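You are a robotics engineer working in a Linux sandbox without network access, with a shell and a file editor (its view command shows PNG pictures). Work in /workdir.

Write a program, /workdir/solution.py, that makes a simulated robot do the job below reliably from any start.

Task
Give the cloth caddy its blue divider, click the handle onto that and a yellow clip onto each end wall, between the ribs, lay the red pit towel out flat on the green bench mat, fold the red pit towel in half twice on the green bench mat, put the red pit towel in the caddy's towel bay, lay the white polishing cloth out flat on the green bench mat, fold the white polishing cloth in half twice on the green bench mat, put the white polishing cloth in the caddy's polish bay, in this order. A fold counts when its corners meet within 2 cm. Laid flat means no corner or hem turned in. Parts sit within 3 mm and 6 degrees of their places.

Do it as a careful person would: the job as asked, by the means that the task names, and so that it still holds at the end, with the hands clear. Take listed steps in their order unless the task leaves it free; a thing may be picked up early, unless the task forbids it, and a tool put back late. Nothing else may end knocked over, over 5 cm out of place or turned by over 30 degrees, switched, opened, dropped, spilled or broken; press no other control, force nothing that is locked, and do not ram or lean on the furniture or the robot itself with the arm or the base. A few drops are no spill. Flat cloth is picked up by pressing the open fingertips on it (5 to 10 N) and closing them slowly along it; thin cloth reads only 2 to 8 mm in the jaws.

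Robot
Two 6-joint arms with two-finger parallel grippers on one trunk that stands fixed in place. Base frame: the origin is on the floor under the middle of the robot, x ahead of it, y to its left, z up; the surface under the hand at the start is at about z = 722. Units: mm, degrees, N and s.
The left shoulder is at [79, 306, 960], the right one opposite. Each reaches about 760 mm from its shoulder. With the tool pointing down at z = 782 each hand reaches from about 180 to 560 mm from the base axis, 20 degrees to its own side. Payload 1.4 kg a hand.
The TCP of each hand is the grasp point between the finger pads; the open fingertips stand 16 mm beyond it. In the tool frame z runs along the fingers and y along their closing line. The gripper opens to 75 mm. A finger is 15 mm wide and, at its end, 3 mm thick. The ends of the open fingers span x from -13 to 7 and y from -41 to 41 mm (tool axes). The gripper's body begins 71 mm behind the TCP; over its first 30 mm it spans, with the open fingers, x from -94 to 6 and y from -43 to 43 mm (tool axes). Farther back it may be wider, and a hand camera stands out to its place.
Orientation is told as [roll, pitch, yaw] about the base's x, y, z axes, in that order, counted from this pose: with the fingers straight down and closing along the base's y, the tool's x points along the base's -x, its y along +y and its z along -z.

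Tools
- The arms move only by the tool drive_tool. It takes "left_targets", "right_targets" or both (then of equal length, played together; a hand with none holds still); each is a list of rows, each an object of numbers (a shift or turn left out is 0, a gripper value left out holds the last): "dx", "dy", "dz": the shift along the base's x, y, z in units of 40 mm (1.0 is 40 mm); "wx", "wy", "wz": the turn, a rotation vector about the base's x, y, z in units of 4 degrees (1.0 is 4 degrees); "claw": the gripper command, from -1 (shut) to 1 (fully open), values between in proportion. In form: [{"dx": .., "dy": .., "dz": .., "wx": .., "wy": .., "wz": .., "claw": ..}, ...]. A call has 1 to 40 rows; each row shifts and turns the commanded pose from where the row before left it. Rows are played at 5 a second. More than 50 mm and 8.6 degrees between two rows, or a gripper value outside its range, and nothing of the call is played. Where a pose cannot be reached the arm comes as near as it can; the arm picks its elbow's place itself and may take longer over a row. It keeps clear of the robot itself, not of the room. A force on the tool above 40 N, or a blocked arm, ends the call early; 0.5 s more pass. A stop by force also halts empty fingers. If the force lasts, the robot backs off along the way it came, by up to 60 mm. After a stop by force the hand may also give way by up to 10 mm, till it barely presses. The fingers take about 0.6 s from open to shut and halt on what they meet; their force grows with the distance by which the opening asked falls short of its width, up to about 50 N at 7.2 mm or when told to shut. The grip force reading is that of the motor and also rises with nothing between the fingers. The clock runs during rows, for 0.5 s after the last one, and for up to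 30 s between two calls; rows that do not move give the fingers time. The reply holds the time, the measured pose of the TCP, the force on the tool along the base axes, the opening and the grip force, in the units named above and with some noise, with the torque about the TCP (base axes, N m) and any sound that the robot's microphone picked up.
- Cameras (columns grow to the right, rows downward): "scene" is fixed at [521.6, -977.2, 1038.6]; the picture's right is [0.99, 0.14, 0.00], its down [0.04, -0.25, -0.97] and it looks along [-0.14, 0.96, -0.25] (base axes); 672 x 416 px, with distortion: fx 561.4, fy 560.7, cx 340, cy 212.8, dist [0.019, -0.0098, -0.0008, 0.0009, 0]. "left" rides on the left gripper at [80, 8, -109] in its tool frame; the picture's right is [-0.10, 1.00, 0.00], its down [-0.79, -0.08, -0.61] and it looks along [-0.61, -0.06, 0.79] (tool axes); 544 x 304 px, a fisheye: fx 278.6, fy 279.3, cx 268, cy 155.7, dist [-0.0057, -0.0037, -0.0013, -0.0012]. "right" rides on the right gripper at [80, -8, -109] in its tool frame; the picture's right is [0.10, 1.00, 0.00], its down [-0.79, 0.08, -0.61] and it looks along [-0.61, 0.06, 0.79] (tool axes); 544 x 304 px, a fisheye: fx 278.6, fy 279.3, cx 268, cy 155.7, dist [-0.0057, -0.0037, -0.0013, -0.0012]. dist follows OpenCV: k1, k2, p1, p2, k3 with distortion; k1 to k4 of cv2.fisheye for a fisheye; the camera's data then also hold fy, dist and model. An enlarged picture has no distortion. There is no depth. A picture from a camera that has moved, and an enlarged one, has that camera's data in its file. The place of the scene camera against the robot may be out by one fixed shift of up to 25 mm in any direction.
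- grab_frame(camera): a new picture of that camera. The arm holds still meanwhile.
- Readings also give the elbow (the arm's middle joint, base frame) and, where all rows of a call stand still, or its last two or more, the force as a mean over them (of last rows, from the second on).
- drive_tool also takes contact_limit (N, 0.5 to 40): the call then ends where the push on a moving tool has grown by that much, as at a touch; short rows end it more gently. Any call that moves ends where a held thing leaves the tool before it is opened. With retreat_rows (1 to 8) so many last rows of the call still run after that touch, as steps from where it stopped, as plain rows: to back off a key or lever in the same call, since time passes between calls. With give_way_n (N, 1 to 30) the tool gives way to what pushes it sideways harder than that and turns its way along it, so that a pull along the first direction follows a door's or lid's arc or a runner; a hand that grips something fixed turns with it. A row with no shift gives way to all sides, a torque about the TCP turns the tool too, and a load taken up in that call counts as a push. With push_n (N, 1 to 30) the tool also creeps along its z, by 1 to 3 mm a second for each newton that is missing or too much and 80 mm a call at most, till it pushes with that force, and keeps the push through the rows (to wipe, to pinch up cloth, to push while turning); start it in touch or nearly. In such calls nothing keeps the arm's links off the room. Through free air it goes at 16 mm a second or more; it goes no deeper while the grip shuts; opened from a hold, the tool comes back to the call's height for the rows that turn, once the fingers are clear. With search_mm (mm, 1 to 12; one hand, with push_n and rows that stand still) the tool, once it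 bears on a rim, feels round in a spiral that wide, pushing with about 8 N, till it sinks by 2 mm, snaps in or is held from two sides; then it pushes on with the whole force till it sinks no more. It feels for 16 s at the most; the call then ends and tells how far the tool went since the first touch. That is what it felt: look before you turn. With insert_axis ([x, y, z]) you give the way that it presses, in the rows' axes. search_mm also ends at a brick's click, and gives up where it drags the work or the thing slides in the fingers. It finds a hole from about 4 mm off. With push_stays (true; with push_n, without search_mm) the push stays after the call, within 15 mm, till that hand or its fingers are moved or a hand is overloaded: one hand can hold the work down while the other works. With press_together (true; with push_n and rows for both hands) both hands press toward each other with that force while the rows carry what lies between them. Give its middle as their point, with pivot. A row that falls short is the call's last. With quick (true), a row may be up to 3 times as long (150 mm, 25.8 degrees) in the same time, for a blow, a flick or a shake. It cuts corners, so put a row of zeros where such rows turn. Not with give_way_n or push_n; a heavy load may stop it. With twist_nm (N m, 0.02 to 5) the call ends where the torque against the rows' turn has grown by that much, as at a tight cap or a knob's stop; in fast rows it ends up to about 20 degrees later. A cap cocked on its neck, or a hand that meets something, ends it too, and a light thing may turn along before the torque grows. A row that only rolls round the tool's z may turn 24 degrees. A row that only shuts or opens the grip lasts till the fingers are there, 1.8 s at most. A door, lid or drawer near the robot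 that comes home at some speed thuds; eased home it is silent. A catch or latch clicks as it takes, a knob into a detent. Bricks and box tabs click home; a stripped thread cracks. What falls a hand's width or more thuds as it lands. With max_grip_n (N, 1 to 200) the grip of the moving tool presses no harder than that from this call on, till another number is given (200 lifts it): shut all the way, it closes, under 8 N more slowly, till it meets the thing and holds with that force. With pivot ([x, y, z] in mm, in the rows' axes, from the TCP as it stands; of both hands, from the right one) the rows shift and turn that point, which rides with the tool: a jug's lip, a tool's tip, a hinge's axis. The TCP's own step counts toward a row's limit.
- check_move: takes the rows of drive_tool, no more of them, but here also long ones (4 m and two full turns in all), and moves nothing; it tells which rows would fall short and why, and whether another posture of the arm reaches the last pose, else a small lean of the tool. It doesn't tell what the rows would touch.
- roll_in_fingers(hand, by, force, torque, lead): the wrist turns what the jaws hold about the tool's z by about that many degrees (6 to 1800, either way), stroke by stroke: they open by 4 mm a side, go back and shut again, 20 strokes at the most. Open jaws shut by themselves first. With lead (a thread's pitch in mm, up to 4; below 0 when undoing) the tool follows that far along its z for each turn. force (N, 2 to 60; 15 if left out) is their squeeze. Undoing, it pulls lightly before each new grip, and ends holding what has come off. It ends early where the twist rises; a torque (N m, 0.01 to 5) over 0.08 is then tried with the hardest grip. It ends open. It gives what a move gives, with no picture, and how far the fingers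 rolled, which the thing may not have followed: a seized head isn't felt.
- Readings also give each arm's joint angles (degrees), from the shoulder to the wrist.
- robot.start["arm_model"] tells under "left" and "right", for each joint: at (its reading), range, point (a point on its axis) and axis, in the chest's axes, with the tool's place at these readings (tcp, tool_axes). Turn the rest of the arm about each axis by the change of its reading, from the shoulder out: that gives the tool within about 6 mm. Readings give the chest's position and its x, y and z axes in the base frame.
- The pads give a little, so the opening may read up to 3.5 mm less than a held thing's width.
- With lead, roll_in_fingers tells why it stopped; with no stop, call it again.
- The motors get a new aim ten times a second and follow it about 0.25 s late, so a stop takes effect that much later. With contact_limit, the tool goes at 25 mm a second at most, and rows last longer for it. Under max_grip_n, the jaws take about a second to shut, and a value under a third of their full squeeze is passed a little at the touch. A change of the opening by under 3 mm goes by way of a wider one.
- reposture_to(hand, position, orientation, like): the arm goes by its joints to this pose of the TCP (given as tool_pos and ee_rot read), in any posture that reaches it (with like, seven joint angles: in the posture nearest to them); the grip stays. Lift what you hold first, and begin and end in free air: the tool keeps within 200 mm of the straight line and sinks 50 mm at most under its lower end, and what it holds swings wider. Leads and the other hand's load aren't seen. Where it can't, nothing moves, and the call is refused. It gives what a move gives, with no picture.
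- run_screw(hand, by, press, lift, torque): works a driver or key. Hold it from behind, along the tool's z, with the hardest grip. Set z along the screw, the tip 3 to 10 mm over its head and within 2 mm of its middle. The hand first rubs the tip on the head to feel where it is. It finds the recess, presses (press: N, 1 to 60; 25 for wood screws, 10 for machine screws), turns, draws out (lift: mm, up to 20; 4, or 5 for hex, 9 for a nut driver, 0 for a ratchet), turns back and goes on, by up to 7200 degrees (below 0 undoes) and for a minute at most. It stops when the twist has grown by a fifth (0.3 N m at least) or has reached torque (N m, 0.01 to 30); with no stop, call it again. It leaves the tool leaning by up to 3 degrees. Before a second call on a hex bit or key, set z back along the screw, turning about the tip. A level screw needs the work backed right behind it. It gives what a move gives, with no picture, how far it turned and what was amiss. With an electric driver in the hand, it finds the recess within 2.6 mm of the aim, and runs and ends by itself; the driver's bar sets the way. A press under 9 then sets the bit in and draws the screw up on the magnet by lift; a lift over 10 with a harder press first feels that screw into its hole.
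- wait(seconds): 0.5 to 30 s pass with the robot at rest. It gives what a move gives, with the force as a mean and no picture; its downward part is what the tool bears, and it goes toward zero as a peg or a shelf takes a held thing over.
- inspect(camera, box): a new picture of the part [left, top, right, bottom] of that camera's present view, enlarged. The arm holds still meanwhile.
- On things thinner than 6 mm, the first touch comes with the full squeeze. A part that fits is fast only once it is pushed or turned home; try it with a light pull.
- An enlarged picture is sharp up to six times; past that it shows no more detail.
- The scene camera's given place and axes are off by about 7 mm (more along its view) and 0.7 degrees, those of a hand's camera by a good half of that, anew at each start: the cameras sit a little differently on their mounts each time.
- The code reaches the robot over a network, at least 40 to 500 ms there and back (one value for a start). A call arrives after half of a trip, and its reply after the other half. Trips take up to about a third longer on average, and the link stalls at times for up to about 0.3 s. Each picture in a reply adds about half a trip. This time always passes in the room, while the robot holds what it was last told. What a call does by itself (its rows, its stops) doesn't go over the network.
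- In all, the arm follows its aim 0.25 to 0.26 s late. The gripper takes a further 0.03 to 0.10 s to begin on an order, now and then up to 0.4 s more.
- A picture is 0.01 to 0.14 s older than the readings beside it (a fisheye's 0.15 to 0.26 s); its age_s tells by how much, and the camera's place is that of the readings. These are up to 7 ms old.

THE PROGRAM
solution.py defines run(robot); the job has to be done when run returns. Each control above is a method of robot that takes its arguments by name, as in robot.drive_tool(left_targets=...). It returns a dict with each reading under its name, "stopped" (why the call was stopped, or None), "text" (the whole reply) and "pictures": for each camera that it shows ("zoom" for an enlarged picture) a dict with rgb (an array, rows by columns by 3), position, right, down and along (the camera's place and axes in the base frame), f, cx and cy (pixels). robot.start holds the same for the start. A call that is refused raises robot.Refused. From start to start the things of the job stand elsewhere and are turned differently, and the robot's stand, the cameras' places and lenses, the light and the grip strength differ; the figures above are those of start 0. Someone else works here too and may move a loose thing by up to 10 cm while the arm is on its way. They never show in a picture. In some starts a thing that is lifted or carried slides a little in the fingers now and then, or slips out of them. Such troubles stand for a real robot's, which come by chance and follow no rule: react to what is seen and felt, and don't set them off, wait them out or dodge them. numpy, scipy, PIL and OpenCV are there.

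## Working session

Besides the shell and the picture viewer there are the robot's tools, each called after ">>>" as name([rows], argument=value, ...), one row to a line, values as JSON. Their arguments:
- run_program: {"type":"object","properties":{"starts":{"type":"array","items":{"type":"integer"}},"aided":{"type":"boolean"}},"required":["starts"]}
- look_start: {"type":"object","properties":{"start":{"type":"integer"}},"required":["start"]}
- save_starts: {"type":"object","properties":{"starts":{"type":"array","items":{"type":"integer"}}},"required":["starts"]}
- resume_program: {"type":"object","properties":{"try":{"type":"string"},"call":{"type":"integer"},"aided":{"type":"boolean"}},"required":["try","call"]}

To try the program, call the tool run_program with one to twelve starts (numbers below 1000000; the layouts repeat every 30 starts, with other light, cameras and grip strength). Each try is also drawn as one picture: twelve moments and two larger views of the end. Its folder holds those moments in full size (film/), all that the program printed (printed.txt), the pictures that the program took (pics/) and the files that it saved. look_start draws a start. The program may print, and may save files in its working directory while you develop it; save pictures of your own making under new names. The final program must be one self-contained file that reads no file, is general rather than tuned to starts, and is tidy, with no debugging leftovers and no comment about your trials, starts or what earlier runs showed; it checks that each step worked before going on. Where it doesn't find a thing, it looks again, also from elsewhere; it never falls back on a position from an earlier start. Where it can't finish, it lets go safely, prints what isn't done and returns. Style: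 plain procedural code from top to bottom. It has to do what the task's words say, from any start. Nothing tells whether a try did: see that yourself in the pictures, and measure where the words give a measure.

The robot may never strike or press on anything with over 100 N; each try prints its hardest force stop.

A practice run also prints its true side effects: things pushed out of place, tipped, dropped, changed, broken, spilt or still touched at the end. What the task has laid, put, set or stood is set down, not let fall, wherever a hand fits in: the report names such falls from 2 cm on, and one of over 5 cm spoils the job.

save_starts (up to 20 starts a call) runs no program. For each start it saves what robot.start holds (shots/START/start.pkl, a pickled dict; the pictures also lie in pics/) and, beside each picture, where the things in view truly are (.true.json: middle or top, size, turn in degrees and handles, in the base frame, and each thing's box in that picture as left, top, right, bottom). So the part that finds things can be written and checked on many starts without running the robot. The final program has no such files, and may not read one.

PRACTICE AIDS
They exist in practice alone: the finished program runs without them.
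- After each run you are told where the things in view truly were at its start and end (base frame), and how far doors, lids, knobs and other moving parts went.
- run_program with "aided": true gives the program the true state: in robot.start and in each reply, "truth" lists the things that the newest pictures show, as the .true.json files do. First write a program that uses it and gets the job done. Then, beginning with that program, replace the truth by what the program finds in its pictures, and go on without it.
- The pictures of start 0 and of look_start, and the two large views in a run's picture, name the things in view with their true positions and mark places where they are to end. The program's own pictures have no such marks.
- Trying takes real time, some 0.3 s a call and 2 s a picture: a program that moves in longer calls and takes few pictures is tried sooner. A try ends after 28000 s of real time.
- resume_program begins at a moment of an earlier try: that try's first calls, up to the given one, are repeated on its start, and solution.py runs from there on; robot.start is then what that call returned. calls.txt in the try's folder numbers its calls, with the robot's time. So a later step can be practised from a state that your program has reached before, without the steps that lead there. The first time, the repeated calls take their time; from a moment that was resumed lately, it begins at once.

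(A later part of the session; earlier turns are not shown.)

>>> run_program(starts=[150,151,154,156,157,158,161,162,167,174,175,179], aided=true)

```text
start 150: the program ran to its end; ended at 726 s after 270 calls; force stops 0; side effects: none; picture: runs/020_start150/film.png
truly, at the start (base frame, mm): blue divider middle [625.0, -100.0, 757.0], turned -90.0 degrees; carrying handle middle [335.0, 93.0, 736.0], turned -90.0 degrees; yellow label clip middle [412.0, 131.0, 735.0], turned -90.0 degrees; yellow label clip middle [426.0, 54.0, 735.0], turned 91.0 degrees; red pit towel middle [673.0, -449.0, 739.0], its own corners [[630.0, -424.0, 725.0], [612.0, -538.0, 728.0], [759.0, -400.0, 725.0], [642.0, -322.0, 726.0]], 40% lying open; green bench mat top [435.0, -175.0, 724.0], turned -90.0 degrees; caddy's towel bay top [549.0, 93.0, 726.0], turned -90.0 degrees; white polishing cloth middle [355.0, -444.0, 739.0], its own corners [[276.0, -385.0, 742.0], [272.0, -447.0, 736.0], [431.0, -481.0, 723.0], [404.0, -357.0, 723.0]], 25% lying open; caddy's polish bay top [371.0, 93.0, 726.0], turned -90.0 degrees; green club t-shirt middle [418.0, 356.0, 748.0], its own corners (two of the hem, then the upper outer ends) [[524.0, 305.0, 724.0], [429.0, 400.0, 724.0], [426.0, 369.0, 728.0], [461.0, 267.0, 723.0]], the middle of its top edge [352.0, 372.0, 726.0], 22% lying open; folded blue t-shirt middle [688.0, 364.0, 753.0], turned -89.0 degrees; folded blue t-shirt middle [685.0, 367.0, 732.0], turned -91.0 degrees; cloth caddy middle [460.0, 93.0, 744.0], turned -90.0 degrees
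truly, at the end (base frame, mm): blue divider middle [625.0, -100.0, 757.0], turned -90.0 degrees; carrying handle middle [335.0, 93.0, 736.0], turned -90.0 degrees; yellow label clip middle [412.0, 131.0, 735.0], turned -90.0 degrees; yellow label clip middle [426.0, 54.0, 735.0], turned 91.0 degrees; red pit towel middle [425.0, -172.0, 727.0], its own corners [[298.0, -296.0, 733.0], [555.0, -297.0, 728.0], [543.0, -37.0, 728.0], [290.0, -54.0, 727.0]], 98% lying open; green bench mat top [435.0, -175.0, 724.0], turned -90.0 degrees; caddy's towel bay top [549.0, 93.0, 726.0], turned -90.0 degrees; white polishing cloth middle [355.0, -444.0, 739.0], its own corners [[276.0, -385.0, 742.0], [272.0, -447.0, 736.0], [431.0, -481.0, 723.0], [404.0, -357.0, 723.0]], 25% lying open; caddy's polish bay top [371.0, 93.0, 726.0], turned -90.0 degrees; green club t-shirt middle [418.0, 356.0, 748.0], its own corners (two of the hem, then the upper outer ends) [[524.0, 305.0, 724.0], [429.0, 400.0, 724.0], [426.0, 369.0, 728.0], [461.0, 267.0, 723.0]], the middle of its top edge [352.0, 372.0, 726.0], 22% lying open; cloth caddy middle [460.0, 93.0, 744.0], turned -90.0 degrees

start 151: the program ran to its end; ended at 666 s after 269 calls; force stops 0; side effects: none; picture: runs/020_start151/film.png
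truly, at the start (base frame, mm): blue divider middle [575.0, -150.0, 757.0], turned -90.0 degrees; carrying handle middle [285.0, 43.0, 736.0], turned -90.0 degrees; yellow label clip middle [347.0, 64.0, 735.0], turned 147.0 degrees; yellow label clip middle [362.0, 5.0, 735.0], turned -90.0 degrees; red pit towel middle [607.0, -461.0, 740.0], its own corners [[580.0, -412.0, 726.0], [517.0, -519.0, 725.0], [729.0, -518.0, 727.0], [652.0, -340.0, 726.0]], 44% lying open; green bench mat top [385.0, -225.0, 724.0], turned -90.0 degrees; caddy's towel bay top [499.0, 43.0, 726.0], turned -90.0 degrees; white polishing cloth middle [372.0, -488.0, 737.0], its own corners [[312.0, -423.0, 723.0], [294.0, -476.0, 736.0], [440.0, -542.0, 723.0], [450.0, -437.0, 723.0]], 26% lying open; caddy's polish bay top [321.0, 43.0, 726.0], turned -90.0 degrees; cloth caddy middle [410.0, 43.0, 744.0], turned -90.0 degrees; green club t-shirt middle [368.0, 306.0, 748.0], its own corners (two of the hem, then the upper outer ends) [[474.0, 255.0, 724.0], [379.0, 350.0, 724.0], [376.0, 319.0, 728.0], [411.0, 217.0, 723.0]], the middle of its top edge [302.0, 322.0, 726.0], 22% lying open
truly, at the end (base frame, mm): blue divider middle [573.0, -150.0, 757.0], turned -90.0 degrees; carrying handle middle [286.0, 32.0, 736.0], turned -90.0 degrees; yellow label clip middle [347.0, 64.0, 735.0], turned 147.0 degrees; yellow label clip middle [362.0, 5.0, 735.0], turned -90.0 degrees; red pit towel middle [607.0, -461.0, 740.0], its own corners [[580.0, -412.0, 726.0], [517.0, -519.0, 725.0], [729.0, -518.0, 727.0], [652.0, -340.0, 726.0]], 44% lying open; green bench mat top [385.0, -225.0, 724.0], turned -90.0 degrees; caddy's towel bay top [499.0, 43.0, 726.0], turned -90.0 degrees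; white polishing cloth middle [316.0, 76.0, 747.0], its own corners [[259.0, 37.0, 742.0], [262.0, 39.0, 747.0], [258.0, 39.0, 742.0], [307.0, 26.0, 742.0]], 20% lying open; caddy's polish bay top [321.0, 43.0, 726.0], turned -90.0 degrees; cloth caddy middle [410.0, 43.0, 744.0], turned -90.0 degrees; green club t-shirt middle [368.0, 306.0, 748.0], its own corners (two of the hem, then the upper outer ends) [[474.0, 255.0, 724.0], [379.0, 350.0, 724.0], [376.0, 319.0, 728.0], [411.0, 217.0, 723.0]], the middle of its top edge [302.0, 322.0, 726.0], 22% lying open; folded blue t-shirt middle [638.0, 314.0, 753.0], turned -89.0 degrees

start 154: the program ran to its end; ended at 305 s after 145 calls; force stops 0; side effects: none; picture: runs/020_start154/film.png
truly, at the start (base frame, mm): blue divider middle [575.0, -150.0, 757.0], turned -90.0 degrees; carrying handle middle [285.0, 43.0, 736.0], turned -90.0 degrees; yellow label clip middle [362.0, 81.0, 735.0], turned -90.0 degrees; yellow label clip middle [362.0, 5.0, 735.0], turned -90.0 degrees; red pit towel middle [609.0, -449.0, 737.0], its own corners [[523.0, -430.0, 725.0], [525.0, -525.0, 730.0], [717.0, -459.0, 725.0], [651.0, -302.0, 726.0]], 51% lying open; green bench mat top [385.0, -225.0, 724.0], turned -90.0 degrees; caddy's towel bay top [499.0, 43.0, 726.0], turned -90.0 degrees; white polishing cloth middle [357.0, -480.0, 738.0], its own corners [[277.0, -414.0, 735.0], [270.0, -480.0, 735.0], [425.0, -526.0, 723.0], [423.0, -400.0, 723.0]], 29% lying open; caddy's polish bay top [321.0, 43.0, 726.0], turned -90.0 degrees; cloth caddy middle [410.0, 43.0, 744.0], turned -90.0 degrees; green club t-shirt middle [367.0, 307.0, 748.0], its own corners (two of the hem, then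 the upper outer ends) [[474.0, 255.0, 724.0], [379.0, 350.0, 724.0], [376.0, 319.0, 728.0], [411.0, 218.0, 723.0]], the middle of its top edge [301.0, 322.0, 726.0], 22% lying open
truly, at the end (base frame, mm): blue divider middle [575.0, -150.0, 757.0], turned -90.0 degrees; carrying handle middle [280.0, 73.0, 736.0], turned -85.0 degrees; yellow label clip middle [353.0, 118.0, 735.0], turned -85.0 degrees; yellow label clip middle [360.0, 43.0, 735.0], turned -85.0 degrees; red pit towel middle [439.0, -41.0, 747.0], its own corners [[463.0, -114.0, 741.0], [459.0, -100.0, 726.0], [462.0, -103.0, 731.0], [480.0, -110.0, 727.0]], 19% lying open; green bench mat top [385.0, -225.0, 724.0], turned -90.0 degrees; caddy's towel bay top [493.0, 94.0, 726.0], turned -85.0 degrees; white polishing cloth middle [357.0, -480.0, 738.0], its own corners [[277.0, -414.0, 735.0], [270.0, -480.0, 735.0], [425.0, -526.0, 723.0], [423.0, -400.0, 723.0]], 29% lying open; caddy's polish bay top [316.0, 77.0, 726.0], turned -85.0 degrees; green club t-shirt middle [367.0, 307.0, 748.0], its own corners (two of the hem, then the upper outer ends) [[474.0, 255.0, 724.0], [379.0, 350.0, 724.0], [376.0, 319.0, 728.0], [411.0, 218.0, 723.0]], the middle of its top edge [301.0, 322.0, 726.0], 22% lying open; cloth caddy middle [405.0, 85.0, 744.0], turned -85.0 degrees; folded blue t-shirt middle [638.0, 314.0, 753.0], turned -89.0 degrees; folded blue t-shirt middle [635.0, 318.0, 732.0], turned -91.0 degrees

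start 156: the program ran to its end; ended at 729 s after 324 calls; force stops 0; side effects: none; picture: runs/020_start156/film.png
truly, at the start (base frame, mm): blue divider middle [625.0, -150.0, 757.0], turned -90.0 degrees; carrying handle middle [352.0, 33.0, 736.0], turned -176.0 degrees; yellow label clip middle [412.0, 81.0, 735.0], turned -90.0 degrees; yellow label clip middle [412.0, 5.0, 735.0], turned -90.0 degrees; red pit towel middle [654.0, -497.0, 740.0], its own corners [[597.0, -468.0, 726.0], [591.0, -585.0, 728.0], [740.0, -446.0, 725.0], [619.0, -374.0, 726.0]], 38% lying open; green bench mat top [435.0, -225.0, 724.0], turned -90.0 degrees; caddy's towel bay top [549.0, 43.0, 726.0], turned -90.0 degrees; white polishing cloth middle [398.0, -493.0, 739.0], its own corners [[294.0, -452.0, 733.0], [331.0, -494.0, 743.0], [452.0, -508.0, 724.0], [461.0, -414.0, 736.0]], 24% lying open; caddy's polish bay top [371.0, 43.0, 726.0], turned -90.0 degrees; green club t-shirt middle [418.0, 306.0, 748.0], its own corners (two of the hem, then the upper outer ends) [[524.0, 255.0, 724.0], [429.0, 350.0, 724.0], [426.0, 319.0, 728.0], [461.0, 217.0, 723.0]], the middle of its top edge [352.0, 322.0, 726.0], 22% lying open; cloth caddy middle [460.0, 43.0, 744.0], turned -90.0 degrees; folded blue t-shirt middle [688.0, 314.0, 753.0], turned -89.0 degrees; folded blue t-shirt middle [685.0, 317.0, 732.0], turned -91.0 degrees
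truly, at the end (base frame, mm): blue divider middle [625.0, -150.0, 757.0], turned -90.0 degrees; carrying handle middle [352.0, 33.0, 736.0], turned -176.0 degrees; yellow label clip middle [412.0, 81.0, 735.0], turned -90.0 degrees; yellow label clip middle [412.0, 5.0, 735.0], turned -90.0 degrees; red pit towel middle [551.0, 62.0, 745.0], its own corners [[497.0, -2.0, 753.0], [495.0, 62.0, 729.0], [495.0, 35.0, 729.0], [499.0, 14.0, 729.0]], 23% lying open; green bench mat top [435.0, -225.0, 724.0], turned -90.0 degrees; caddy's towel bay top [549.0, 43.0, 726.0], turned -90.0 degrees; white polishing cloth middle [423.0, -118.0, 735.0], its own corners [[358.0, -142.0, 737.0], [360.0, -168.0, 725.0], [473.0, -236.0, 725.0], [348.0, -102.0, 756.0]], 27% lying open; caddy's polish bay top [371.0, 43.0, 726.0], turned -90.0 degrees; green club t-shirt middle [418.0, 306.0, 748.0], its own corners (two of the hem, then the upper outer ends) [[524.0, 255.0, 724.0], [429.0, 350.0, 724.0], [426.0, 319.0, 728.0], [461.0, 217.0, 723.0]], the middle of its top edge [352.0, 322.0, 726.0], 22% lying open; cloth caddy middle [460.0, 43.0, 744.0], turned -90.0 degrees

start 157: the program ran to its end; ended at 777 s after 369 calls; force stops 0; side effects: none; picture: runs/020_start157/film.png
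truly, at the start (base frame, mm): blue divider middle [575.0, -100.0, 757.0], turned -90.0 degrees; carrying handle middle [288.0, 76.0, 736.0], turned -16.0 degrees; yellow label clip middle [363.0, 91.0, 735.0], turned -122.0 degrees; yellow label clip middle [368.0, 32.0, 735.0], turned -1.0 degrees; red pit towel middle [594.0, -452.0, 738.0], its own corners [[523.0, -432.0, 725.0], [518.0, -535.0, 731.0], [710.0, -531.0, 726.0], [622.0, -299.0, 726.0]], 51% lying open; green bench mat top [385.0, -175.0, 724.0], turned -90.0 degrees; caddy's towel bay top [499.0, 93.0, 726.0], turned -90.0 degrees; white polishing cloth middle [303.0, -438.0, 738.0], its own corners [[223.0, -394.0, 727.0], [225.0, -476.0, 737.0], [374.0, -443.0, 723.0], [337.0, -343.0, 723.0]], 27% lying open; caddy's polish bay top [321.0, 93.0, 726.0], turned -90.0 degrees; green club t-shirt middle [367.0, 357.0, 748.0], its own corners (two of the hem, then the upper outer ends) [[474.0, 305.0, 724.0], [379.0, 400.0, 724.0], [376.0, 369.0, 728.0], [411.0, 268.0, 723.0]], the middle of its top edge [301.0, 372.0, 726.0], 22% lying open; folded blue t-shirt middle [638.0, 364.0, 753.0], turned -89.0 degrees; folded blue t-shirt middle [635.0, 368.0, 732.0], turned -91.0 degrees; cloth caddy middle [410.0, 93.0, 744.0], turned -90.0 degrees
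truly, at the end (base frame, mm): blue divider middle [575.0, -100.0, 757.0], turned -90.0 degrees; carrying handle middle [282.0, 38.0, 741.0], turned 25.0 degrees; yellow label clip middle [362.0, 90.0, 736.0], turned -121.0 degrees; yellow label clip middle [339.0, 15.0, 735.0], turned 1.0 degrees; red pit towel middle [387.0, -174.0, 730.0], its own corners [[265.0, -193.0, 728.0], [270.0, -51.0, 727.0], [525.0, -64.0, 733.0], [509.0, -278.0, 729.0]], 82% lying open; green bench mat top [385.0, -175.0, 724.0], turned -90.0 degrees; caddy's towel bay top [496.0, 92.0, 726.0], turned -90.0 degrees; white polishing cloth middle [307.0, 106.0, 735.0], its own corners [[253.0, 55.0, 734.0], [253.0, 54.0, 728.0], [257.0, 46.0, 745.0], [263.0, 47.0, 729.0]], 24% lying open; caddy's polish bay top [318.0, 93.0, 726.0], turned -90.0 degrees; cloth caddy middle [407.0, 93.0, 744.0], turned -90.0 degrees; green club t-shirt middle [367.0, 357.0, 748.0], its own corners (two of the hem, then the upper outer ends) [[474.0, 305.0, 724.0], [379.0, 400.0, 724.0], [376.0, 369.0, 728.0], [411.0, 268.0, 723.0]], the middle of its top edge [301.0, 372.0, 726.0], 22% lying open

start 158: the program ran to its end; ended at 881 s after 387 calls; force stops 0; side effects: none; picture: runs/020_start158/film.png
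truly, at the start (base frame, mm): blue divider middle [625.0, -100.0, 757.0], turned -90.0 degrees; carrying handle middle [326.0, 102.0, 736.0], turned -132.0 degrees; yellow label clip middle [445.0, 120.0, 735.0], turned 1.0 degrees; yellow label clip middle [429.0, 57.0, 735.0], turned -141.0 degrees; red pit towel middle [643.0, -384.0, 739.0], its own corners [[559.0, -367.0, 725.0], [568.0, -465.0, 727.0], [742.0, -366.0, 725.0], [659.0, -233.0, 727.0]], 49% lying open; green bench mat top [435.0, -175.0, 724.0], turned -90.0 degrees; caddy's towel bay top [549.0, 93.0, 726.0], turned -90.0 degrees; white polishing cloth middle [357.0, -440.0, 739.0], its own corners [[278.0, -388.0, 725.0], [279.0, -447.0, 742.0], [429.0, -476.0, 723.0], [417.0, -370.0, 723.0]], 26% lying open; caddy's polish bay top [371.0, 93.0, 726.0], turned -90.0 degrees; green club t-shirt middle [418.0, 356.0, 748.0], its own corners (two of the hem, then the upper outer ends) [[524.0, 305.0, 724.0], [429.0, 400.0, 724.0], [426.0, 369.0, 728.0], [461.0, 267.0, 723.0]], the middle of its top edge [352.0, 372.0, 726.0], 22% lying open; folded blue t-shirt middle [688.0, 364.0, 753.0], turned -89.0 degrees; folded blue t-shirt middle [685.0, 367.0, 732.0], turned -91.0 degrees; cloth caddy middle [460.0, 93.0, 744.0], turned -90.0 degrees
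truly, at the end (base frame, mm): blue divider middle [625.0, -100.0, 757.0], turned -90.0 degrees; carrying handle middle [331.0, 142.0, 736.0], turned -134.0 degrees; yellow label clip middle [451.0, 156.0, 735.0], turned -2.0 degrees; yellow label clip middle [432.0, 93.0, 735.0], turned -143.0 degrees; red pit towel middle [409.0, -226.0, 740.0], its own corners [[347.0, -254.0, 731.0], [342.0, -284.0, 730.0], [348.0, -268.0, 746.0], [356.0, -281.0, 728.0]], 25% lying open; green bench mat top [435.0, -175.0, 724.0], turned -90.0 degrees; caddy's towel bay top [554.0, 124.0, 726.0], turned -93.0 degrees; white polishing cloth middle [357.0, -440.0, 739.0], its own corners [[278.0, -388.0, 725.0], [279.0, -447.0, 742.0], [429.0, -476.0, 723.0], [417.0, -370.0, 723.0]], 26% lying open; caddy's polish bay top [376.0, 132.0, 726.0], turned -93.0 degrees; green club t-shirt middle [418.0, 356.0, 748.0], its own corners (two of the hem, then the upper outer ends) [[524.0, 305.0, 724.0], [429.0, 400.0, 724.0], [426.0, 369.0, 728.0], [461.0, 267.0, 723.0]], the middle of its top edge [352.0, 372.0, 726.0], 22% lying open; cloth caddy middle [465.0, 128.0, 744.0], turned -93.0 degrees

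start 161: the program ran to its end; ended at 772 s after 296 calls; force stops 2, the hardest at 40 N; side effects: none; picture: runs/020_start161/film.png
truly, at the start (base frame, mm): blue divider middle [625.0, -150.0, 757.0], turned -90.0 degrees; carrying handle middle [365.0, 57.0, 736.0], turned -88.0 degrees; yellow label clip middle [412.0, 81.0, 735.0], turned -90.0 degrees; yellow label clip middle [412.0, 5.0, 735.0], turned -90.0 degrees; red pit towel middle [630.0, -479.0, 735.0], its own corners [[547.0, -435.0, 725.0], [519.0, -520.0, 731.0], [719.0, -505.0, 725.0], [717.0, -349.0, 725.0]], 54% lying open; green bench mat top [435.0, -225.0, 724.0], turned -90.0 degrees; caddy's towel bay top [549.0, 43.0, 726.0], turned -90.0 degrees; white polishing cloth middle [400.0, -476.0, 739.0], its own corners [[331.0, -419.0, 735.0], [319.0, -478.0, 739.0], [472.0, -505.0, 723.0], [443.0, -386.0, 725.0]], 25% lying open; caddy's polish bay top [371.0, 43.0, 726.0], turned -90.0 degrees; green club t-shirt middle [417.0, 307.0, 748.0], its own corners (two of the hem, then the upper outer ends) [[524.0, 255.0, 724.0], [429.0, 350.0, 724.0], [426.0, 319.0, 728.0], [461.0, 218.0, 723.0]], the middle of its top edge [351.0, 322.0, 726.0], 22% lying open; folded blue t-shirt middle [688.0, 314.0, 753.0], turned -89.0 degrees; folded blue t-shirt middle [685.0, 318.0, 732.0], turned -91.0 degrees; cloth caddy middle [460.0, 43.0, 744.0], turned -90.0 degrees
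truly, at the end (base frame, mm): blue divider middle [625.0, -150.0, 757.0], turned -90.0 degrees; carrying handle middle [368.0, 80.0, 736.0], turned -89.0 degrees; yellow label clip middle [414.0, 103.0, 735.0], turned -92.0 degrees; yellow label clip middle [412.0, 27.0, 735.0], turned -92.0 degrees; red pit towel middle [403.0, -202.0, 731.0], its own corners [[547.0, -301.0, 727.0], [439.0, -71.0, 729.0], [347.0, -78.0, 729.0], [354.0, -329.0, 742.0]], 67% lying open; green bench mat top [435.0, -225.0, 724.0], turned -90.0 degrees; caddy's towel bay top [550.0, 60.0, 726.0], turned -92.0 degrees; white polishing cloth middle [356.0, 92.0, 745.0], its own corners [[315.0, 36.0, 727.0], [301.0, 43.0, 731.0], [311.0, 48.0, 727.0], [293.0, 52.0, 754.0]], 21% lying open; caddy's polish bay top [372.0, 67.0, 726.0], turned -92.0 degrees; green club t-shirt middle [417.0, 307.0, 748.0], its own corners (two of the hem, then the upper outer ends) [[524.0, 255.0, 724.0], [429.0, 350.0, 724.0], [426.0, 319.0, 728.0], [461.0, 218.0, 723.0]], the middle of its top edge [351.0, 322.0, 726.0], 22% lying open; cloth caddy middle [461.0, 63.0, 744.0], turned -92.0 degrees

start 162: the program ran to its end; ended at 10 s after 9 calls; force stops 0; side effects: none; picture: runs/020_start162/film.png
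truly, at the start (base frame, mm): blue divider middle [575.0, -150.0, 757.0], turned -90.0 degrees; carrying handle middle [285.0, 43.0, 736.0], turned -90.0 degrees; yellow label clip middle [362.0, 81.0, 735.0], turned -90.0 degrees; yellow label clip middle [362.0, 5.0, 735.0], turned -90.0 degrees; red pit towel middle [603.0, -456.0, 738.0], its own corners [[530.0, -423.0, 725.0], [519.0, -536.0, 728.0], [709.0, -473.0, 725.0], [644.0, -312.0, 727.0]], 46% lying open; green bench mat top [385.0, -225.0, 724.0], turned -90.0 degrees; caddy's towel bay top [499.0, 43.0, 726.0], turned -90.0 degrees; white polishing cloth middle [352.0, -498.0, 738.0], its own corners [[276.0, -437.0, 725.0], [278.0, -505.0, 745.0], [427.0, -548.0, 723.0], [407.0, -421.0, 723.0]], 26% lying open; caddy's polish bay top [321.0, 43.0, 726.0], turned -90.0 degrees; green club t-shirt middle [367.0, 307.0, 748.0], its own corners (two of the hem, then the upper outer ends) [[474.0, 255.0, 724.0], [379.0, 350.0, 724.0], [376.0, 319.0, 728.0], [411.0, 218.0, 723.0]], the middle of its top edge [301.0, 322.0, 726.0], 22% lying open; folded blue t-shirt middle [638.0, 314.0, 753.0], turned -89.0 degrees; folded blue t-shirt middle [635.0, 318.0, 732.0], turned -91.0 degrees; cloth caddy middle [410.0, 43.0, 744.0], turned -90.0 degrees
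truly, at the end (base frame, mm): blue divider middle [575.0, -150.0, 757.0], turned -90.0 degrees; carrying handle middle [285.0, 43.0, 736.0], turned -90.0 degrees; yellow label clip middle [362.0, 81.0, 735.0], turned -90.0 degrees; yellow label clip middle [362.0, 5.0, 735.0], turned -90.0 degrees; red pit towel middle [603.0, -456.0, 738.0], its own corners [[530.0, -423.0, 725.0], [519.0, -536.0, 728.0], [709.0, -473.0, 725.0], [644.0, -312.0, 727.0]], 46% lying open; green bench mat top [385.0, -225.0, 724.0], turned -90.0 degrees; caddy's towel bay top [499.0, 43.0, 726.0], turned -90.0 degrees; white polishing cloth middle [352.0, -498.0, 738.0], its own corners [[276.0, -437.0, 725.0], [278.0, -505.0, 745.0], [427.0, -548.0, 723.0], [407.0, -421.0, 723.0]], 26% lying open; caddy's polish bay top [321.0, 43.0, 726.0], turned -90.0 degrees; cloth caddy middle [410.0, 43.0, 744.0], turned -90.0 degrees; green club t-shirt middle [367.0, 307.0, 748.0], its own corners (two of the hem, then the upper outer ends) [[474.0, 255.0, 724.0], [379.0, 350.0, 724.0], [376.0, 319.0, 728.0], [411.0, 218.0, 723.0]], the middle of its top edge [301.0, 322.0, 726.0], 22% lying open; folded blue t-shirt middle [638.0, 314.0, 753.0], turned -89.0 degrees; folded blue t-shirt middle [635.0, 318.0, 732.0], turned -91.0 degrees

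start 167: the program ran to its end; ended at 801 s after 275 calls; force stops 0; side effects: none; picture: runs/020_start167/film.png
truly, at the start (base frame, mm): blue divider middle [675.0, -100.0, 757.0], turned -90.0 degrees; carrying handle middle [385.0, 93.0, 736.0], turned -90.0 degrees; yellow label clip middle [444.0, 110.0, 735.0], turned 76.0 degrees; yellow label clip middle [444.0, 49.0, 735.0], turned -61.0 degrees; red pit towel middle [667.0, -418.0, 738.0], its own corners [[597.0, -383.0, 725.0], [585.0, -501.0, 727.0], [770.0, -434.0, 725.0], [707.0, -272.0, 727.0]], 47% lying open; green bench mat top [485.0, -175.0, 724.0], turned -90.0 degrees; caddy's towel bay top [599.0, 93.0, 726.0], turned -90.0 degrees; white polishing cloth middle [445.0, -463.0, 740.0], its own corners [[356.0, -418.0, 741.0], [363.0, -482.0, 737.0], [518.0, -490.0, 723.0], [494.0, -371.0, 723.0]], 26% lying open; caddy's polish bay top [421.0, 93.0, 726.0], turned -90.0 degrees; green club t-shirt middle [468.0, 356.0, 748.0], its own corners (two of the hem, then the upper outer ends) [[574.0, 305.0, 724.0], [479.0, 400.0, 724.0], [476.0, 369.0, 728.0], [511.0, 267.0, 723.0]], the middle of its top edge [402.0, 372.0, 726.0], 22% lying open; folded blue t-shirt middle [738.0, 364.0, 753.0], turned -89.0 degrees; folded blue t-shirt middle [735.0, 367.0, 732.0], turned -91.0 degrees; cloth caddy middle [510.0, 93.0, 744.0], turned -90.0 degrees
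truly, at the end (base frame, mm): blue divider middle [675.0, -100.0, 757.0], turned -90.0 degrees; carrying handle middle [385.0, 93.0, 736.0], turned -90.0 degrees; yellow label clip middle [444.0, 110.0, 735.0], turned 76.0 degrees; yellow label clip middle [444.0, 49.0, 735.0], turned -61.0 degrees; red pit towel middle [667.0, -418.0, 738.0], its own corners [[597.0, -383.0, 725.0], [585.0, -501.0, 727.0], [770.0, -434.0, 725.0], [707.0, -272.0, 727.0]], 47% lying open; green bench mat top [485.0, -175.0, 724.0], turned -90.0 degrees; caddy's towel bay top [599.0, 93.0, 726.0], turned -90.0 degrees; white polishing cloth middle [456.0, -180.0, 728.0], its own corners [[367.0, -334.0, 725.0], [308.0, -86.0, 730.0], [558.0, -52.0, 725.0], [571.0, -275.0, 725.0]], 89% lying open; caddy's polish bay top [421.0, 93.0, 726.0], turned -90.0 degrees; green club t-shirt middle [468.0, 356.0, 748.0], its own corners (two of the hem, then the upper outer ends) [[574.0, 305.0, 724.0], [479.0, 400.0, 724.0], [476.0, 369.0, 728.0], [511.0, 267.0, 723.0]], the middle of its top edge [402.0, 372.0, 726.0], 22% lying open; cloth caddy middle [510.0, 93.0, 744.0], turned -90.0 degrees

start 174: the program ran to its end; ended at 792 s after 340 calls; force stops 0; side effects: none; picture: runs/020_start174/film.png
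truly, at the start (base frame, mm): blue divider middle [675.0, -100.0, 757.0], turned -90.0 degrees; carrying handle middle [385.0, 93.0, 736.0], turned -90.0 degrees; yellow label clip middle [462.0, 131.0, 735.0], turned -90.0 degrees; yellow label clip middle [467.0, 35.0, 735.0], turned -94.0 degrees; red pit towel middle [667.0, -427.0, 736.0], its own corners [[594.0, -378.0, 725.0], [561.0, -463.0, 725.0], [775.0, -454.0, 725.0], [749.0, -297.0, 727.0]], 51% lying open; green bench mat top [485.0, -175.0, 724.0], turned -90.0 degrees; caddy's towel bay top [599.0, 93.0, 726.0], turned -90.0 degrees; white polishing cloth middle [436.0, -417.0, 739.0], its own corners [[342.0, -370.0, 736.0], [353.0, -425.0, 737.0], [510.0, -450.0, 723.0], [478.0, -325.0, 726.0]], 27% lying open; caddy's polish bay top [421.0, 93.0, 726.0], turned -90.0 degrees; green club t-shirt middle [467.0, 357.0, 748.0], its own corners (two of the hem, then the upper outer ends) [[574.0, 305.0, 724.0], [479.0, 400.0, 724.0], [476.0, 369.0, 728.0], [511.0, 268.0, 723.0]], the middle of its top edge [401.0, 372.0, 726.0], 22% lying open
truly, at the end (base frame, mm): blue divider middle [675.0, -100.0, 757.0], turned -90.0 degrees; carrying handle middle [385.0, 93.0, 736.0], turned -90.0 degrees; yellow label clip middle [462.0, 131.0, 735.0], turned -90.0 degrees; yellow label clip middle [467.0, 35.0, 735.0], turned -94.0 degrees; red pit towel middle [441.0, -60.0, 740.0], its own corners [[467.0, -169.0, 734.0], [447.0, -128.0, 733.0], [466.0, -128.0, 741.0], [435.0, -123.0, 744.0]], 27% lying open; green bench mat top [485.0, -175.0, 724.0], turned -90.0 degrees; caddy's towel bay top [599.0, 93.0, 726.0], turned -90.0 degrees; white polishing cloth middle [436.0, -417.0, 739.0],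 its own corners [[342.0, -370.0, 736.0], [353.0, -425.0, 737.0], [510.0, -450.0, 723.0], [478.0, -325.0, 726.0]], 27% lying open; caddy's polish bay top [421.0, 93.0, 726.0], turned -90.0 degrees; green club t-shirt middle [467.0, 357.0, 748.0], its own corners (two of the hem, then the upper outer ends) [[574.0, 305.0, 724.0], [479.0, 400.0, 724.0], [476.0, 369.0, 728.0], [511.0, 268.0, 723.0]], the middle of its top edge [401.0, 372.0, 726.0], 22% lying open; cloth caddy middle [510.0, 93.0, 744.0], turned -90.0 degrees

start 175: the program ran to its end; ended at 755 s after 295 calls; force stops 0; side effects: none; picture: runs/020_start175/film.png
truly, at the start (base frame, mm): blue divider middle [625.0, -200.0, 757.0], turned -90.0 degrees; carrying handle middle [346.0, -19.0, 736.0], turned -2.0 degrees; yellow label clip middle [412.0, 31.0, 735.0], turned -90.0 degrees; yellow label clip middle [412.0, -45.0, 735.0], turned -90.0 degrees; red pit towel middle [622.0, -510.0, 738.0], its own corners [[530.0, -505.0, 725.0], [543.0, -595.0, 731.0], [728.0, -509.0, 726.0], [676.0, -386.0, 726.0]], 47% lying open; green bench mat top [435.0, -275.0, 724.0], turned -90.0 degrees; caddy's towel bay top [549.0, -7.0, 726.0], turned -90.0 degrees; white polishing cloth middle [358.0, -521.0, 739.0], its own corners [[279.0, -474.0, 723.0], [274.0, -537.0, 733.0], [444.0, -552.0, 723.0], [451.0, -475.0, 735.0]], 25% lying open; caddy's polish bay top [371.0, -7.0, 726.0], turned -90.0 degrees; green club t-shirt middle [418.0, 256.0, 748.0], its own corners (two of the hem, then the upper outer ends) [[524.0, 205.0, 724.0], [429.0, 300.0, 724.0], [426.0, 269.0, 728.0], [461.0, 167.0, 723.0]], the middle of its top edge [352.0, 272.0, 726.0], 22% lying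 open; folded blue t-shirt middle [688.0, 264.0, 753.0], turned -89.0 degrees; folded blue t-shirt middle [685.0, 267.0, 732.0], turned -91.0 degrees; cloth caddy middle [460.0, -7.0, 744.0], turned -90.0 degrees
truly, at the end (base frame, mm): blue divider middle [625.0, -200.0, 757.0], turned -90.0 degrees; carrying handle middle [350.0, -35.0, 736.0], turned 0.0 degrees; yellow label clip middle [412.0, 31.0, 735.0], turned -90.0 degrees; yellow label clip middle [413.0, -45.0, 735.0], turned -90.0 degrees; red pit towel middle [421.0, -278.0, 729.0], its own corners [[556.0, -385.0, 727.0], [301.0, -404.0, 727.0], [297.0, -244.0, 732.0], [546.0, -219.0, 754.0]], 81% lying open; green bench mat top [435.0, -275.0, 724.0], turned -90.0 degrees; caddy's towel bay top [549.0, -7.0, 726.0], turned -90.0 degrees; white polishing cloth middle [362.0, 24.0, 741.0], its own corners [[303.0, -13.0, 729.0], [305.0, -12.0, 727.0], [310.0, -24.0, 732.0], [311.0, -14.0, 727.0]], 19% lying open; caddy's polish bay top [371.0, -7.0, 726.0], turned -90.0 degrees; green club t-shirt middle [418.0, 256.0, 748.0], its own corners (two of the hem, then the upper outer ends) [[524.0, 205.0, 724.0], [429.0, 300.0, 724.0], [426.0, 269.0, 728.0], [461.0, 167.0, 723.0]], the middle of its top edge [352.0, 272.0, 726.0], 22% lying open; cloth caddy middle [460.0, -7.0, 744.0], turned -90.0 degrees

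start 179: the program ran to its end; ended at 855 s after 350 calls; force stops 0; side effects: none; picture: runs/020_start179/film.png
truly, at the start (base frame, mm): blue divider middle [675.0, -150.0, 757.0], turned -90.0 degrees; carrying handle middle [372.0, 44.0, 736.0], turned -93.0 degrees; yellow label clip middle [462.0, 81.0, 735.0], turned -90.0 degrees; yellow label clip middle [462.0, 5.0, 735.0], turned -90.0 degrees; red pit towel middle [635.0, -517.0, 739.0], its own corners [[559.0, -485.0, 725.0], [549.0, -585.0, 730.0], [740.0, -541.0, 725.0], [686.0, -377.0, 727.0]], 46% lying open; green bench mat top [485.0, -225.0, 724.0], turned -90.0 degrees; caddy's towel bay top [599.0, 43.0, 726.0], turned -90.0 degrees; white polishing cloth middle [416.0, -490.0, 740.0], its own corners [[330.0, -437.0, 746.0], [343.0, -491.0, 742.0], [487.0, -530.0, 723.0], [467.0, -404.0, 723.0]], 25% lying open; caddy's polish bay top [421.0, 43.0, 726.0], turned -90.0 degrees; green club t-shirt middle [468.0, 306.0, 748.0], its own corners (two of the hem, then the upper outer ends) [[574.0, 255.0, 724.0], [479.0, 350.0, 724.0], [476.0, 319.0, 728.0], [511.0, 217.0, 723.0]], the middle of its top edge [402.0, 322.0, 726.0], 22% lying open; folded blue t-shirt middle [738.0, 314.0, 753.0], turned -89.0 degrees; folded blue t-shirt middle [735.0, 317.0, 732.0], turned -91.0 degrees; cloth caddy middle [510.0, 43.0, 744.0], turned -90.0 degrees
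truly, at the end (base frame, mm): blue divider middle [673.0, -150.0, 757.0], turned -90.0 degrees; carrying handle middle [372.0, 44.0, 736.0], turned -93.0 degrees; yellow label clip middle [462.0, 81.0, 735.0], turned -90.0 degrees; yellow label clip middle [462.0, 5.0, 735.0], turned -90.0 degrees; red pit towel middle [635.0, -517.0, 739.0], its own corners [[559.0, -485.0, 725.0], [549.0, -585.0, 730.0], [740.0, -541.0, 725.0], [686.0, -377.0, 727.0]], 46% lying open; green bench mat top [485.0, -225.0, 724.0], turned -90.0 degrees; caddy's towel bay top [599.0, 43.0, 726.0], turned -90.0 degrees; white polishing cloth middle [420.0, -212.0, 728.0], its own corners [[366.0, -341.0, 727.0], [367.0, -345.0, 726.0], [357.0, -87.0, 725.0], [365.0, -87.0, 737.0]], 51% lying open; caddy's polish bay top [421.0, 43.0, 726.0], turned -90.0 degrees; green club t-shirt middle [468.0, 306.0, 748.0], its own corners (two of the hem, then the upper outer ends) [[574.0, 255.0, 724.0], [479.0, 350.0, 724.0], [476.0, 319.0, 728.0], [511.0, 217.0, 723.0]], the middle of its top edge [402.0, 322.0, 726.0], 22% lying open; cloth caddy middle [510.0, 43.0, 744.0], turned -90.0 degrees
```

```bash
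cd /workdir; cp -r src src_020; grep -h -A12 EXC runs/020_start1{62,54}/log.txt | grep -E "Error|line" | cut -c1-160; for s in 150 151 154 156 157 158 161 167 174 175 179; do echo "== $s"; grep -E "=====|HEMS|STACK|EXC" runs/020_start$s/log.txt | sed -E 's/HEMS est.*true/H/; s/ +/ /g; s/\[ /[/g; s/STACK //; s/=====/=/; s/\.[0-9]\]/]/g; s/\] \[/|/g' | cut -c1-110; done
```

```text
  File "solution.py", line 2308, in run
  File "solution.py", line 2426, in main
  File "solution.py", line 874, in survey
  File "solution.py", line 792, in measure_fingertips
    raise RuntimeError(f'the {hand} fingertips do not show against the mat')
RuntimeError: the right fingertips do not show against the mat
  File "solution.py", line 2308, in run
  File "solution.py", line 2431, in main
  File "solution.py", line 2405, in do
  File "solution.py", line 2151, in square_up
  File "solution.py", line 1421, in see_cloth
    raise RuntimeError(f"the {cloth['name']} was not found")
== 150
44 = fold red 103.6 {'short': 0.0, 'wipe': 3.5}
60 H [-15.0 -1|-12.0 -0]
69 H [-14.0 -2|1.0 -3]
78 H [16.5 16|-7.5 15]
88 H [15.6 13|2.8 8]
88 = unfold 194.3
137 = fold red 353.5 {'short': 3.0, 'wipe': 3.5}
153 H [-29.9 -4|-19.9 -5]
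162 H [-28.8 -4|-12.7 -6]
168 = unfold 426.4
207 = fold red 569.0 {'short': 3.0, 'wipe': 2.0}
222 H [-12.1 4|-22.1 3]
231 H [-11.0 0|-7.0 1]
231 = fold2 622.5 24 36
231 strip gap 257 [0 0|-1 7|-257 14|-257 3] z [4 13 9 4] 0.49
244 fold gap 207 [0 1|-14 16|34 -7|-164 53] z [3 10 5 3] 0.34
246 comb gap 207 [0 1|-14 16|34 -7|-164 53] z [3 10 4 3] 0.34
252 = unfold 666.2
== 151
192 = fold white 510.6 {'short': -1.5, 'wipe': 3.5}
217 H [-0.9 -11|-23.5 0]
227 H [3.1 1|9.5 7]
237 H [3.1 1|5.0 -1]
237 = fold2 591.5 49 36
237 strip gap 255 [0 0|1 -5|-254 -3|-252 0] z [7 10 10 10] 0.48
248 fold gap 23 [1 1|0 -3|-21 -4|-12 -8] z [4 8 22 27] 0.24
250 comb gap 11 [1 1|0 -2|-9 -3|1 -4] z [4 7 17 16] 0.24
259 = stow 638.6
269 stowed gap 51 [-368 45|-381 94|-381 90|-379 93] z [18 18 23 18] 0.2
== 154
60 = fold red 136.3 {'short': 3.0, 'wipe': 2.0}
74 H [-33.8 -6|-15.8 -5]
83 H [-13.9 -2|-12.8 -2]
92 H [-8.0 -0|-13.9 -2]
92 = fold2 204.8 32 56
92 strip gap 259 [0 0|1 14|-256 -5|-256 -13] z [3 11 12 3] 0.46
102 fold gap 35 [-3 2|-4 19|29 16|16 14] z [3 7 3 16] 0.26
104 comb gap 35 [-3 3|-4 19|29 18|16 16] z [3 7 3 16] 0.26
114 wipe at 70 f 1.5 gap 28 [-18 -5|-18 12|8 6|-5 4] z [3 9 3 18] 0.26
123 wipe at 70 f 1.5 gap 26 [-24 -10|-23 6|1 -2|-14 -10] z [3 9 3 18] 0.26
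126 = wipe back 65
135 back gap 23 [-195 -81|-192 -84|-185 -102|-181 -85] z [2 7 3 17] 0.19
145 EXC Traceback (most recent call last):
== 156
44 = fold red 91.1 {'short': 0.0, 'wipe': 3.5}
60 H [-31.9 -7|-17.0 -5]
70 H [-27.6 -6|-13.7 -4]
81 H [-25.3 -6|-12.5 -4]
92 H [-20.1 -3|-14.2 -2]
92 = unfold 176.4
127 = fold red 299.1 {'short': 0.0, 'wipe': 2.0}
147 H [-5.0 -0|-21.1 0]
156 H [-13.9 -11|7.1 -11]
168 H [-6.7 -5|4.2 -3]
168 = fold2 372.6 32 36
168 strip gap 256 [0 0|4 -4|-247 -10|-252 -17] z [3 12 6 4] 0.5
181 fold gap 21 [0 0|4 -4|0 -1|-17 -5] z [3 12 19 22] 0.27
183 comb gap 21 [0 0|4 -4|0 -1|-17 -5] z [3 12 19 22] 0.27
196 wipe at 30 f 1.5 gap 16 [0 0|12 -5|11 -3|-4 -5] z [3 12 19 22] 0.27
201 = stow 429.9
211 stowed gap 56 [-399 -147|-370 -147|-354 -151|-343 -141] z [5 5 5 34] 0.23
273 = fold white 626.9 {'short': -1.5, 'wipe': 2.0}
296 H [-4.0 1|-2.0 -1]
296 = fold2 665.2 42 56
296 strip gap 258 [0 0|1 2|-257 2|-256 -2] z [1 2 6 4] 0.52
304 fold gap 16 [0 0|-6 5|3 -7|-13 -4] z [1 1 20 11] 0.27
306 comb gap 18 [0 0|-6 5|4 -7|-13 -2] z [1 1 16 9] 0.27
312 = wipe back 100
320 back gap 183 [-109 -135|-177 -21|-203 -19|-243 -9] z [1 1 13 32] 0.27
== 157
106 = fold white 258.2 {'short': -1.5, 'wipe': 2.0}
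120 H [-12.8 -5|-1.8 -6]
131 H [7.1 8|-5.8 7]
141 H [-3.8 -5|5.2 -5]
141 = fold2 323.0 49 56
141 strip gap 263 [0 0|6 -5|-252 -11|-257 -15] z [2 3 3 2] 0.52
148 fold gap 16 [0 0|2 -4|5 -10|-11 -6] z [2 2 7 16] 0.27
150 comb gap 11 [0 0|2 -4|6 -8|-4 -3] z [1 2 5 11] 0.27
156 = stow 362.7
166 stowed gap 13 [-343 83|-344 85|-336 75|-336 81] z [3 11 7 24] 0.24
201 = fold red 489.0 {'short': 0.0, 'wipe': 2.0}
219 H [-30.9 -7|-22.9 -7]
228 H [-9.1 -3|-21.1 -6]
237 H [-12.1 -6|-11.3 -7]
237 = fold2 563.3 24 36
237 strip gap 263 [0 0|9 10|-244 54|-252 43] z [3 10 10 3] 0.49
250 fold gap 152 [0 0|-8 29|-46 17|-134 73] z [3 5 27 4] 0.29
252 comb gap 130 [0 0|-8 28|-13 19|-111 68] z [3 3 23 3] 0.28
258 = unfold 608.2
366 = unfold 774.4
== 158
46 = fold red 98.8 {'short': 3.0, 'wipe': 2.0}
61 H [-33.9 -7|-18.9 -7]
70 H [-3.0 -0|-1.0 -0]
70 = fold2 151.1 24 56
70 strip gap 259 [0 0|0 1|-258 -12|-258 -15] z [3 14 11 3] 0.49
76 fold gap 27 [0 0|-3 3|24 4|5 5] z [3 9 3 23] 0.28
78 comb gap 27 [0 0|-3 3|24 4|5 5] z [3 9 3 23] 0.28
88 wipe at 30 f 3.5 gap 26 [0 0|-22 2|4 7|-20 8] z [3 10 8 22] 0.26
91 = wipe back 65
100 back gap 118 [-133 -45|-218 -6|-205 2|-238 9] z [3 8 11 26] 0.26
104 = unfold 226.9
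140 = fold red 348.6 {'short': 3.0, 'wipe': 3.5}
152 H [-14.0 0|-18.1 2]
163 H [-11.2 0|-18.6 1]
174 H [-11.2 0|-18.6 1]
185 H [-11.2 0|-18.6 1]
185 = unfold 431.1
236 = fold red 571.5 {'short': 0.0, 'wipe': 3.5}
250 H [-11.3 6|-21.3 4]
261 H [-3.8 5|-21.9 5]
272 H [-3.8 5|-21.9 5]
283 H [-3.8 5|-21.9 5]
283 = unfold 657.0
310 = fold red 741.8 {'short': 0.0, 'wipe': 3.5}
326 H [-12.0 0|-14.0 -1]
339 H [-5.4 2|-14.3 0]
350 H [-5.4 2|-14.3 0]
350 = fold2 812.1 24 56
350 strip gap 258 [0 0|-3 14|-257 -22|-254 -27] z [4 3 14 3] 0.51
363 fold gap 38 [-2 1|-6 15|31 20|18 15] z [3 3 3 14] 0.29
365 comb gap 38 [-2 1|-6 15|31 20|18 15] z [3 3 3 14] 0.29
376 wipe at 70 f 3.5 gap 34 [-9 -6|-17 5|17 6|-1 0] z [4 4 3 21] 0.26
384 wipe at 30 f 1.5 gap 30 [-9 -7|-36 2|-6 7|-22 1] z [4 7 6 22] 0.25
== 161
85 = fold white 224.0 {'short': -1.5, 'wipe': 3.5}
108 H [12.8 21|-31.8 15]
119 H [-8.0 -11|14.7 -9]
128 H [3.1 1|0.0 1]
128 = fold2 310.9 49 56
128 strip gap 258 [0 0|-1 0|-258 13|-256 16] z [1 2 2 1] 0.5
134 fold gap 30 [0 0|-6 5|-5 -7|-30 0] z [1 1 13 28] 0.27
136 comb gap 25 [0 0|-6 5|-6 -7|-25 2] z [1 1 13 21] 0.27
147 wipe at 30 f 1.5 gap 19 [0 0|-2 6|4 -3|-11 8] z [1 1 14 16] 0.26
151 = stow 366.6
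161 stowed gap 26 [-369 40|-364 50|-357 37|-372 58] z [3 6 3 29] 0.21
190 = fold red 492.3 {'short': 0.0, 'wipe': 2.0}
204 H [-18.0 3|-15.0 3]
214 H [-10.0 0|-5.0 0]
214 = fold2 547.8 24 56
214 strip gap 257 [0 0|0 5|-257 6|-257 -4] z [4 8 17 5] 0.5
227 fold gap 43 [0 0|-2 7|40 0|21 -6] z [3 7 3 20] 0.29
229 comb gap 43 [0 0|-2 7|40 0|21 -6] z [3 7 3 20] 0.29
239 wipe at 30 f 1.5 gap 39 [0 0|-27 12|12 11|-11 7] z [4 7 3 22] 0.26
248 wipe at 30 f 3.5 gap 42 [-2 0|-43 11|-7 14|-29 9] z [3 7 3 21] 0.25
251 = wipe back 65
260 back gap 101 [-160 -45|-252 -3|-218 -12|-239 -3] z [4 19 12 37] 0.21
264 = unfold 655.0
== 167
114 = fold white 345.5 {'short': -1.5, 'wipe': 3.5}
131 H [5.0 4|-12.0 4]
140 H [-5.2 -15|19.5 -19]
149 H [5.1 4|-0.9 5]
149 = fold2 425.4 49 56
149 strip gap 261 [0 0|-5 1|-261 7|-256 12] z [9 9 2 1] 0.51
156 fold gap 41 [-2 1|-11 0|-6 -20|-42 -6] z [8 6 26 34] 0.25
158 comb gap 35 [-3 0|-12 5|10 -22|-16 -1] z [10 11 11 20] 0.25
168 wipe at 70 f 3.5 gap 49 [-3 0|-13 7|9 -18|-26 16] z [10 11 13 14] 0.27
171 = wipe back 100
179 back gap 169 [-22 -48|-93 10|-137 -60|-184 1] z [14 4 10 33] 0.35
181 = unfold 514.4
== 174
59 = fold red 140.7 {'short': 3.0, 'wipe': 2.0}
77 H [-32.8 -9|-18.9 -7]
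87 H [-26.7 -6|-14.7 -6]
98 H [-25.6 -5|-11.4 -6]
107 H [-0.9 3|-19.1 2]
107 = unfold 229.8
153 = fold red 355.7 {'short': 3.0, 'wipe': 2.0}
170 H [-17.9 -3|-22.9 -4]
181 H [-13.0 -2|-13.0 -2]
190 H [-1.0 -2|-10.0 -3]
190 = fold2 432.6 24 56
190 strip gap 258 [0 0|3 10|-253 9|-255 8] z [3 15 18 3] 0.48
203 fold gap 36 [0 1|1 12|32 17|16 16] z [2 6 3 20] 0.29
205 comb gap 36 [0 1|1 12|32 17|16 16] z [2 6 3 20] 0.29
215 wipe at 70 f 1.5 gap 23 [0 1|-2 6|21 7|7 6] z [3 9 3 26] 0.27
222 wipe at 70 f 1.5 gap 22 [0 1|-9 -1|13 -3|-2 -3] z [3 10 4 28] 0.25
227 = wipe back 100
235 back gap 36 [-117 -105|-135 -96|-146 -126|-149 -111] z [3 9 3 19] 0.24
237 = unfold 536.9
277 = fold red 661.5 {'short': 3.0, 'wipe': 3.5}
298 H [-19.0 0|-16.0 -0]
307 H [8.8 3|-0.1 1]
307 = fold2 719.3 32 56
307 strip gap 260 [0 0|-1 0|-260 -12|-257 -3] z [7 12 11 6] 0.49
315 fold gap 31 [1 0|-5 3|24 -8|0 6] z [5 9 13 23] 0.28
317 comb gap 31 [1 0|-5 3|24 -8|0 6] z [5 9 13 23] 0.28
327 wipe at 70 f 1.5 gap 30 [0 -1|-6 2|15 -9|-11 5] z [7 10 18 25] 0.27
330 = wipe back 100
338 back gap 56 [-124 -93|-165 -73|-165 -92|-170 -61] z [10 9 17 20] 0.27
== 175
100 = fold white 275.1 {'short': 1.0, 'wipe': 3.5}
121 H [14.7 10|-16.4 12]
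130 H [-1.9 -6|-4.1 6]
130 = fold2 337.4 42 56
130 strip gap 257 [0 0|-7 4|-251 -4|-257 -6] z [1 8 8 3] 0.5
138 fold gap 22 [0 1|-7 5|-3 7|-19 12] z [1 5 11 12] 0.26
140 comb gap 22 [0 1|-7 5|-3 7|-19 13] z [1 5 9 11] 0.26
150 wipe at 70 f 1.5 gap 10 [0 1|-6 5|1 3|-9 4] z [1 5 4 11] 0.26
153 = stow 390.4
163 stowed gap 13 [-376 41|-375 43|-374 35|-364 36] z [3 5 3 8] 0.19
207 = fold red 559.7 {'short': 0.0, 'wipe': 2.0}
227 H [-12.0 -0|-15.1 3]
236 H [9.9 1|-1.3 3]
236 = fold2 610.2 32 36
236 strip gap 258 [0 0|-4 1|-257 -19|-256 -9] z [4 19 9 4] 0.5
243 fold gap 25 [0 0|-3 3|14 5|-9 15] z [3 10 17 24] 0.27
245 comb gap 25 [0 0|-3 3|14 5|-9 15] z [3 10 17 24] 0.27
257 wipe at 70 f 1.5 gap 22 [0 0|-3 3|13 1|-8 8] z [3 11 18 26] 0.26
262 = wipe back 65
270 back gap 112 [-127 -17|-206 4|-211 3|-236 8] z [3 15 19 28] 0.28
274 = unfold 691.3
== 179
108 = fold white 275.4 {'short': 1.0, 'wipe': 3.5}
128 H [-10.3 2|-28.2 10]
137 H [14.3 -8|15.1 -2]
148 H [4.9 1|-2.3 5]
148 = fold2 345.6 42 56
148 strip gap 259 [0 0|-6 2|-259 -14|-258 -9] z [3 3 13 1] 0.5
159 fold gap 22 [0 0|-9 5|0 -9|-21 -3] z [3 2 9 25] 0.26
161 comb gap 20 [0 0|-9 5|0 -9|-19 -4] z [2 2 8 25] 0.26
171 wipe at 70 f 3.5 gap 22 [0 0|-9 6|0 -2|-21 4] z [2 1 5 27] 0.26
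174 = wipe back 65
182 back gap 247 [-3 -10|-66 22|-125 2|-250 -23] z [8 1 4 1] 0.35
184 = unfold 424.4
304 = fold white 778.4 {'short': 1.0, 'wipe': 2.0}
331 H [2.0 0|-16.1 3]
340 H [-4.2 -13|8.2 -9]
350 H [8.0 -0|-1.0 4]
```

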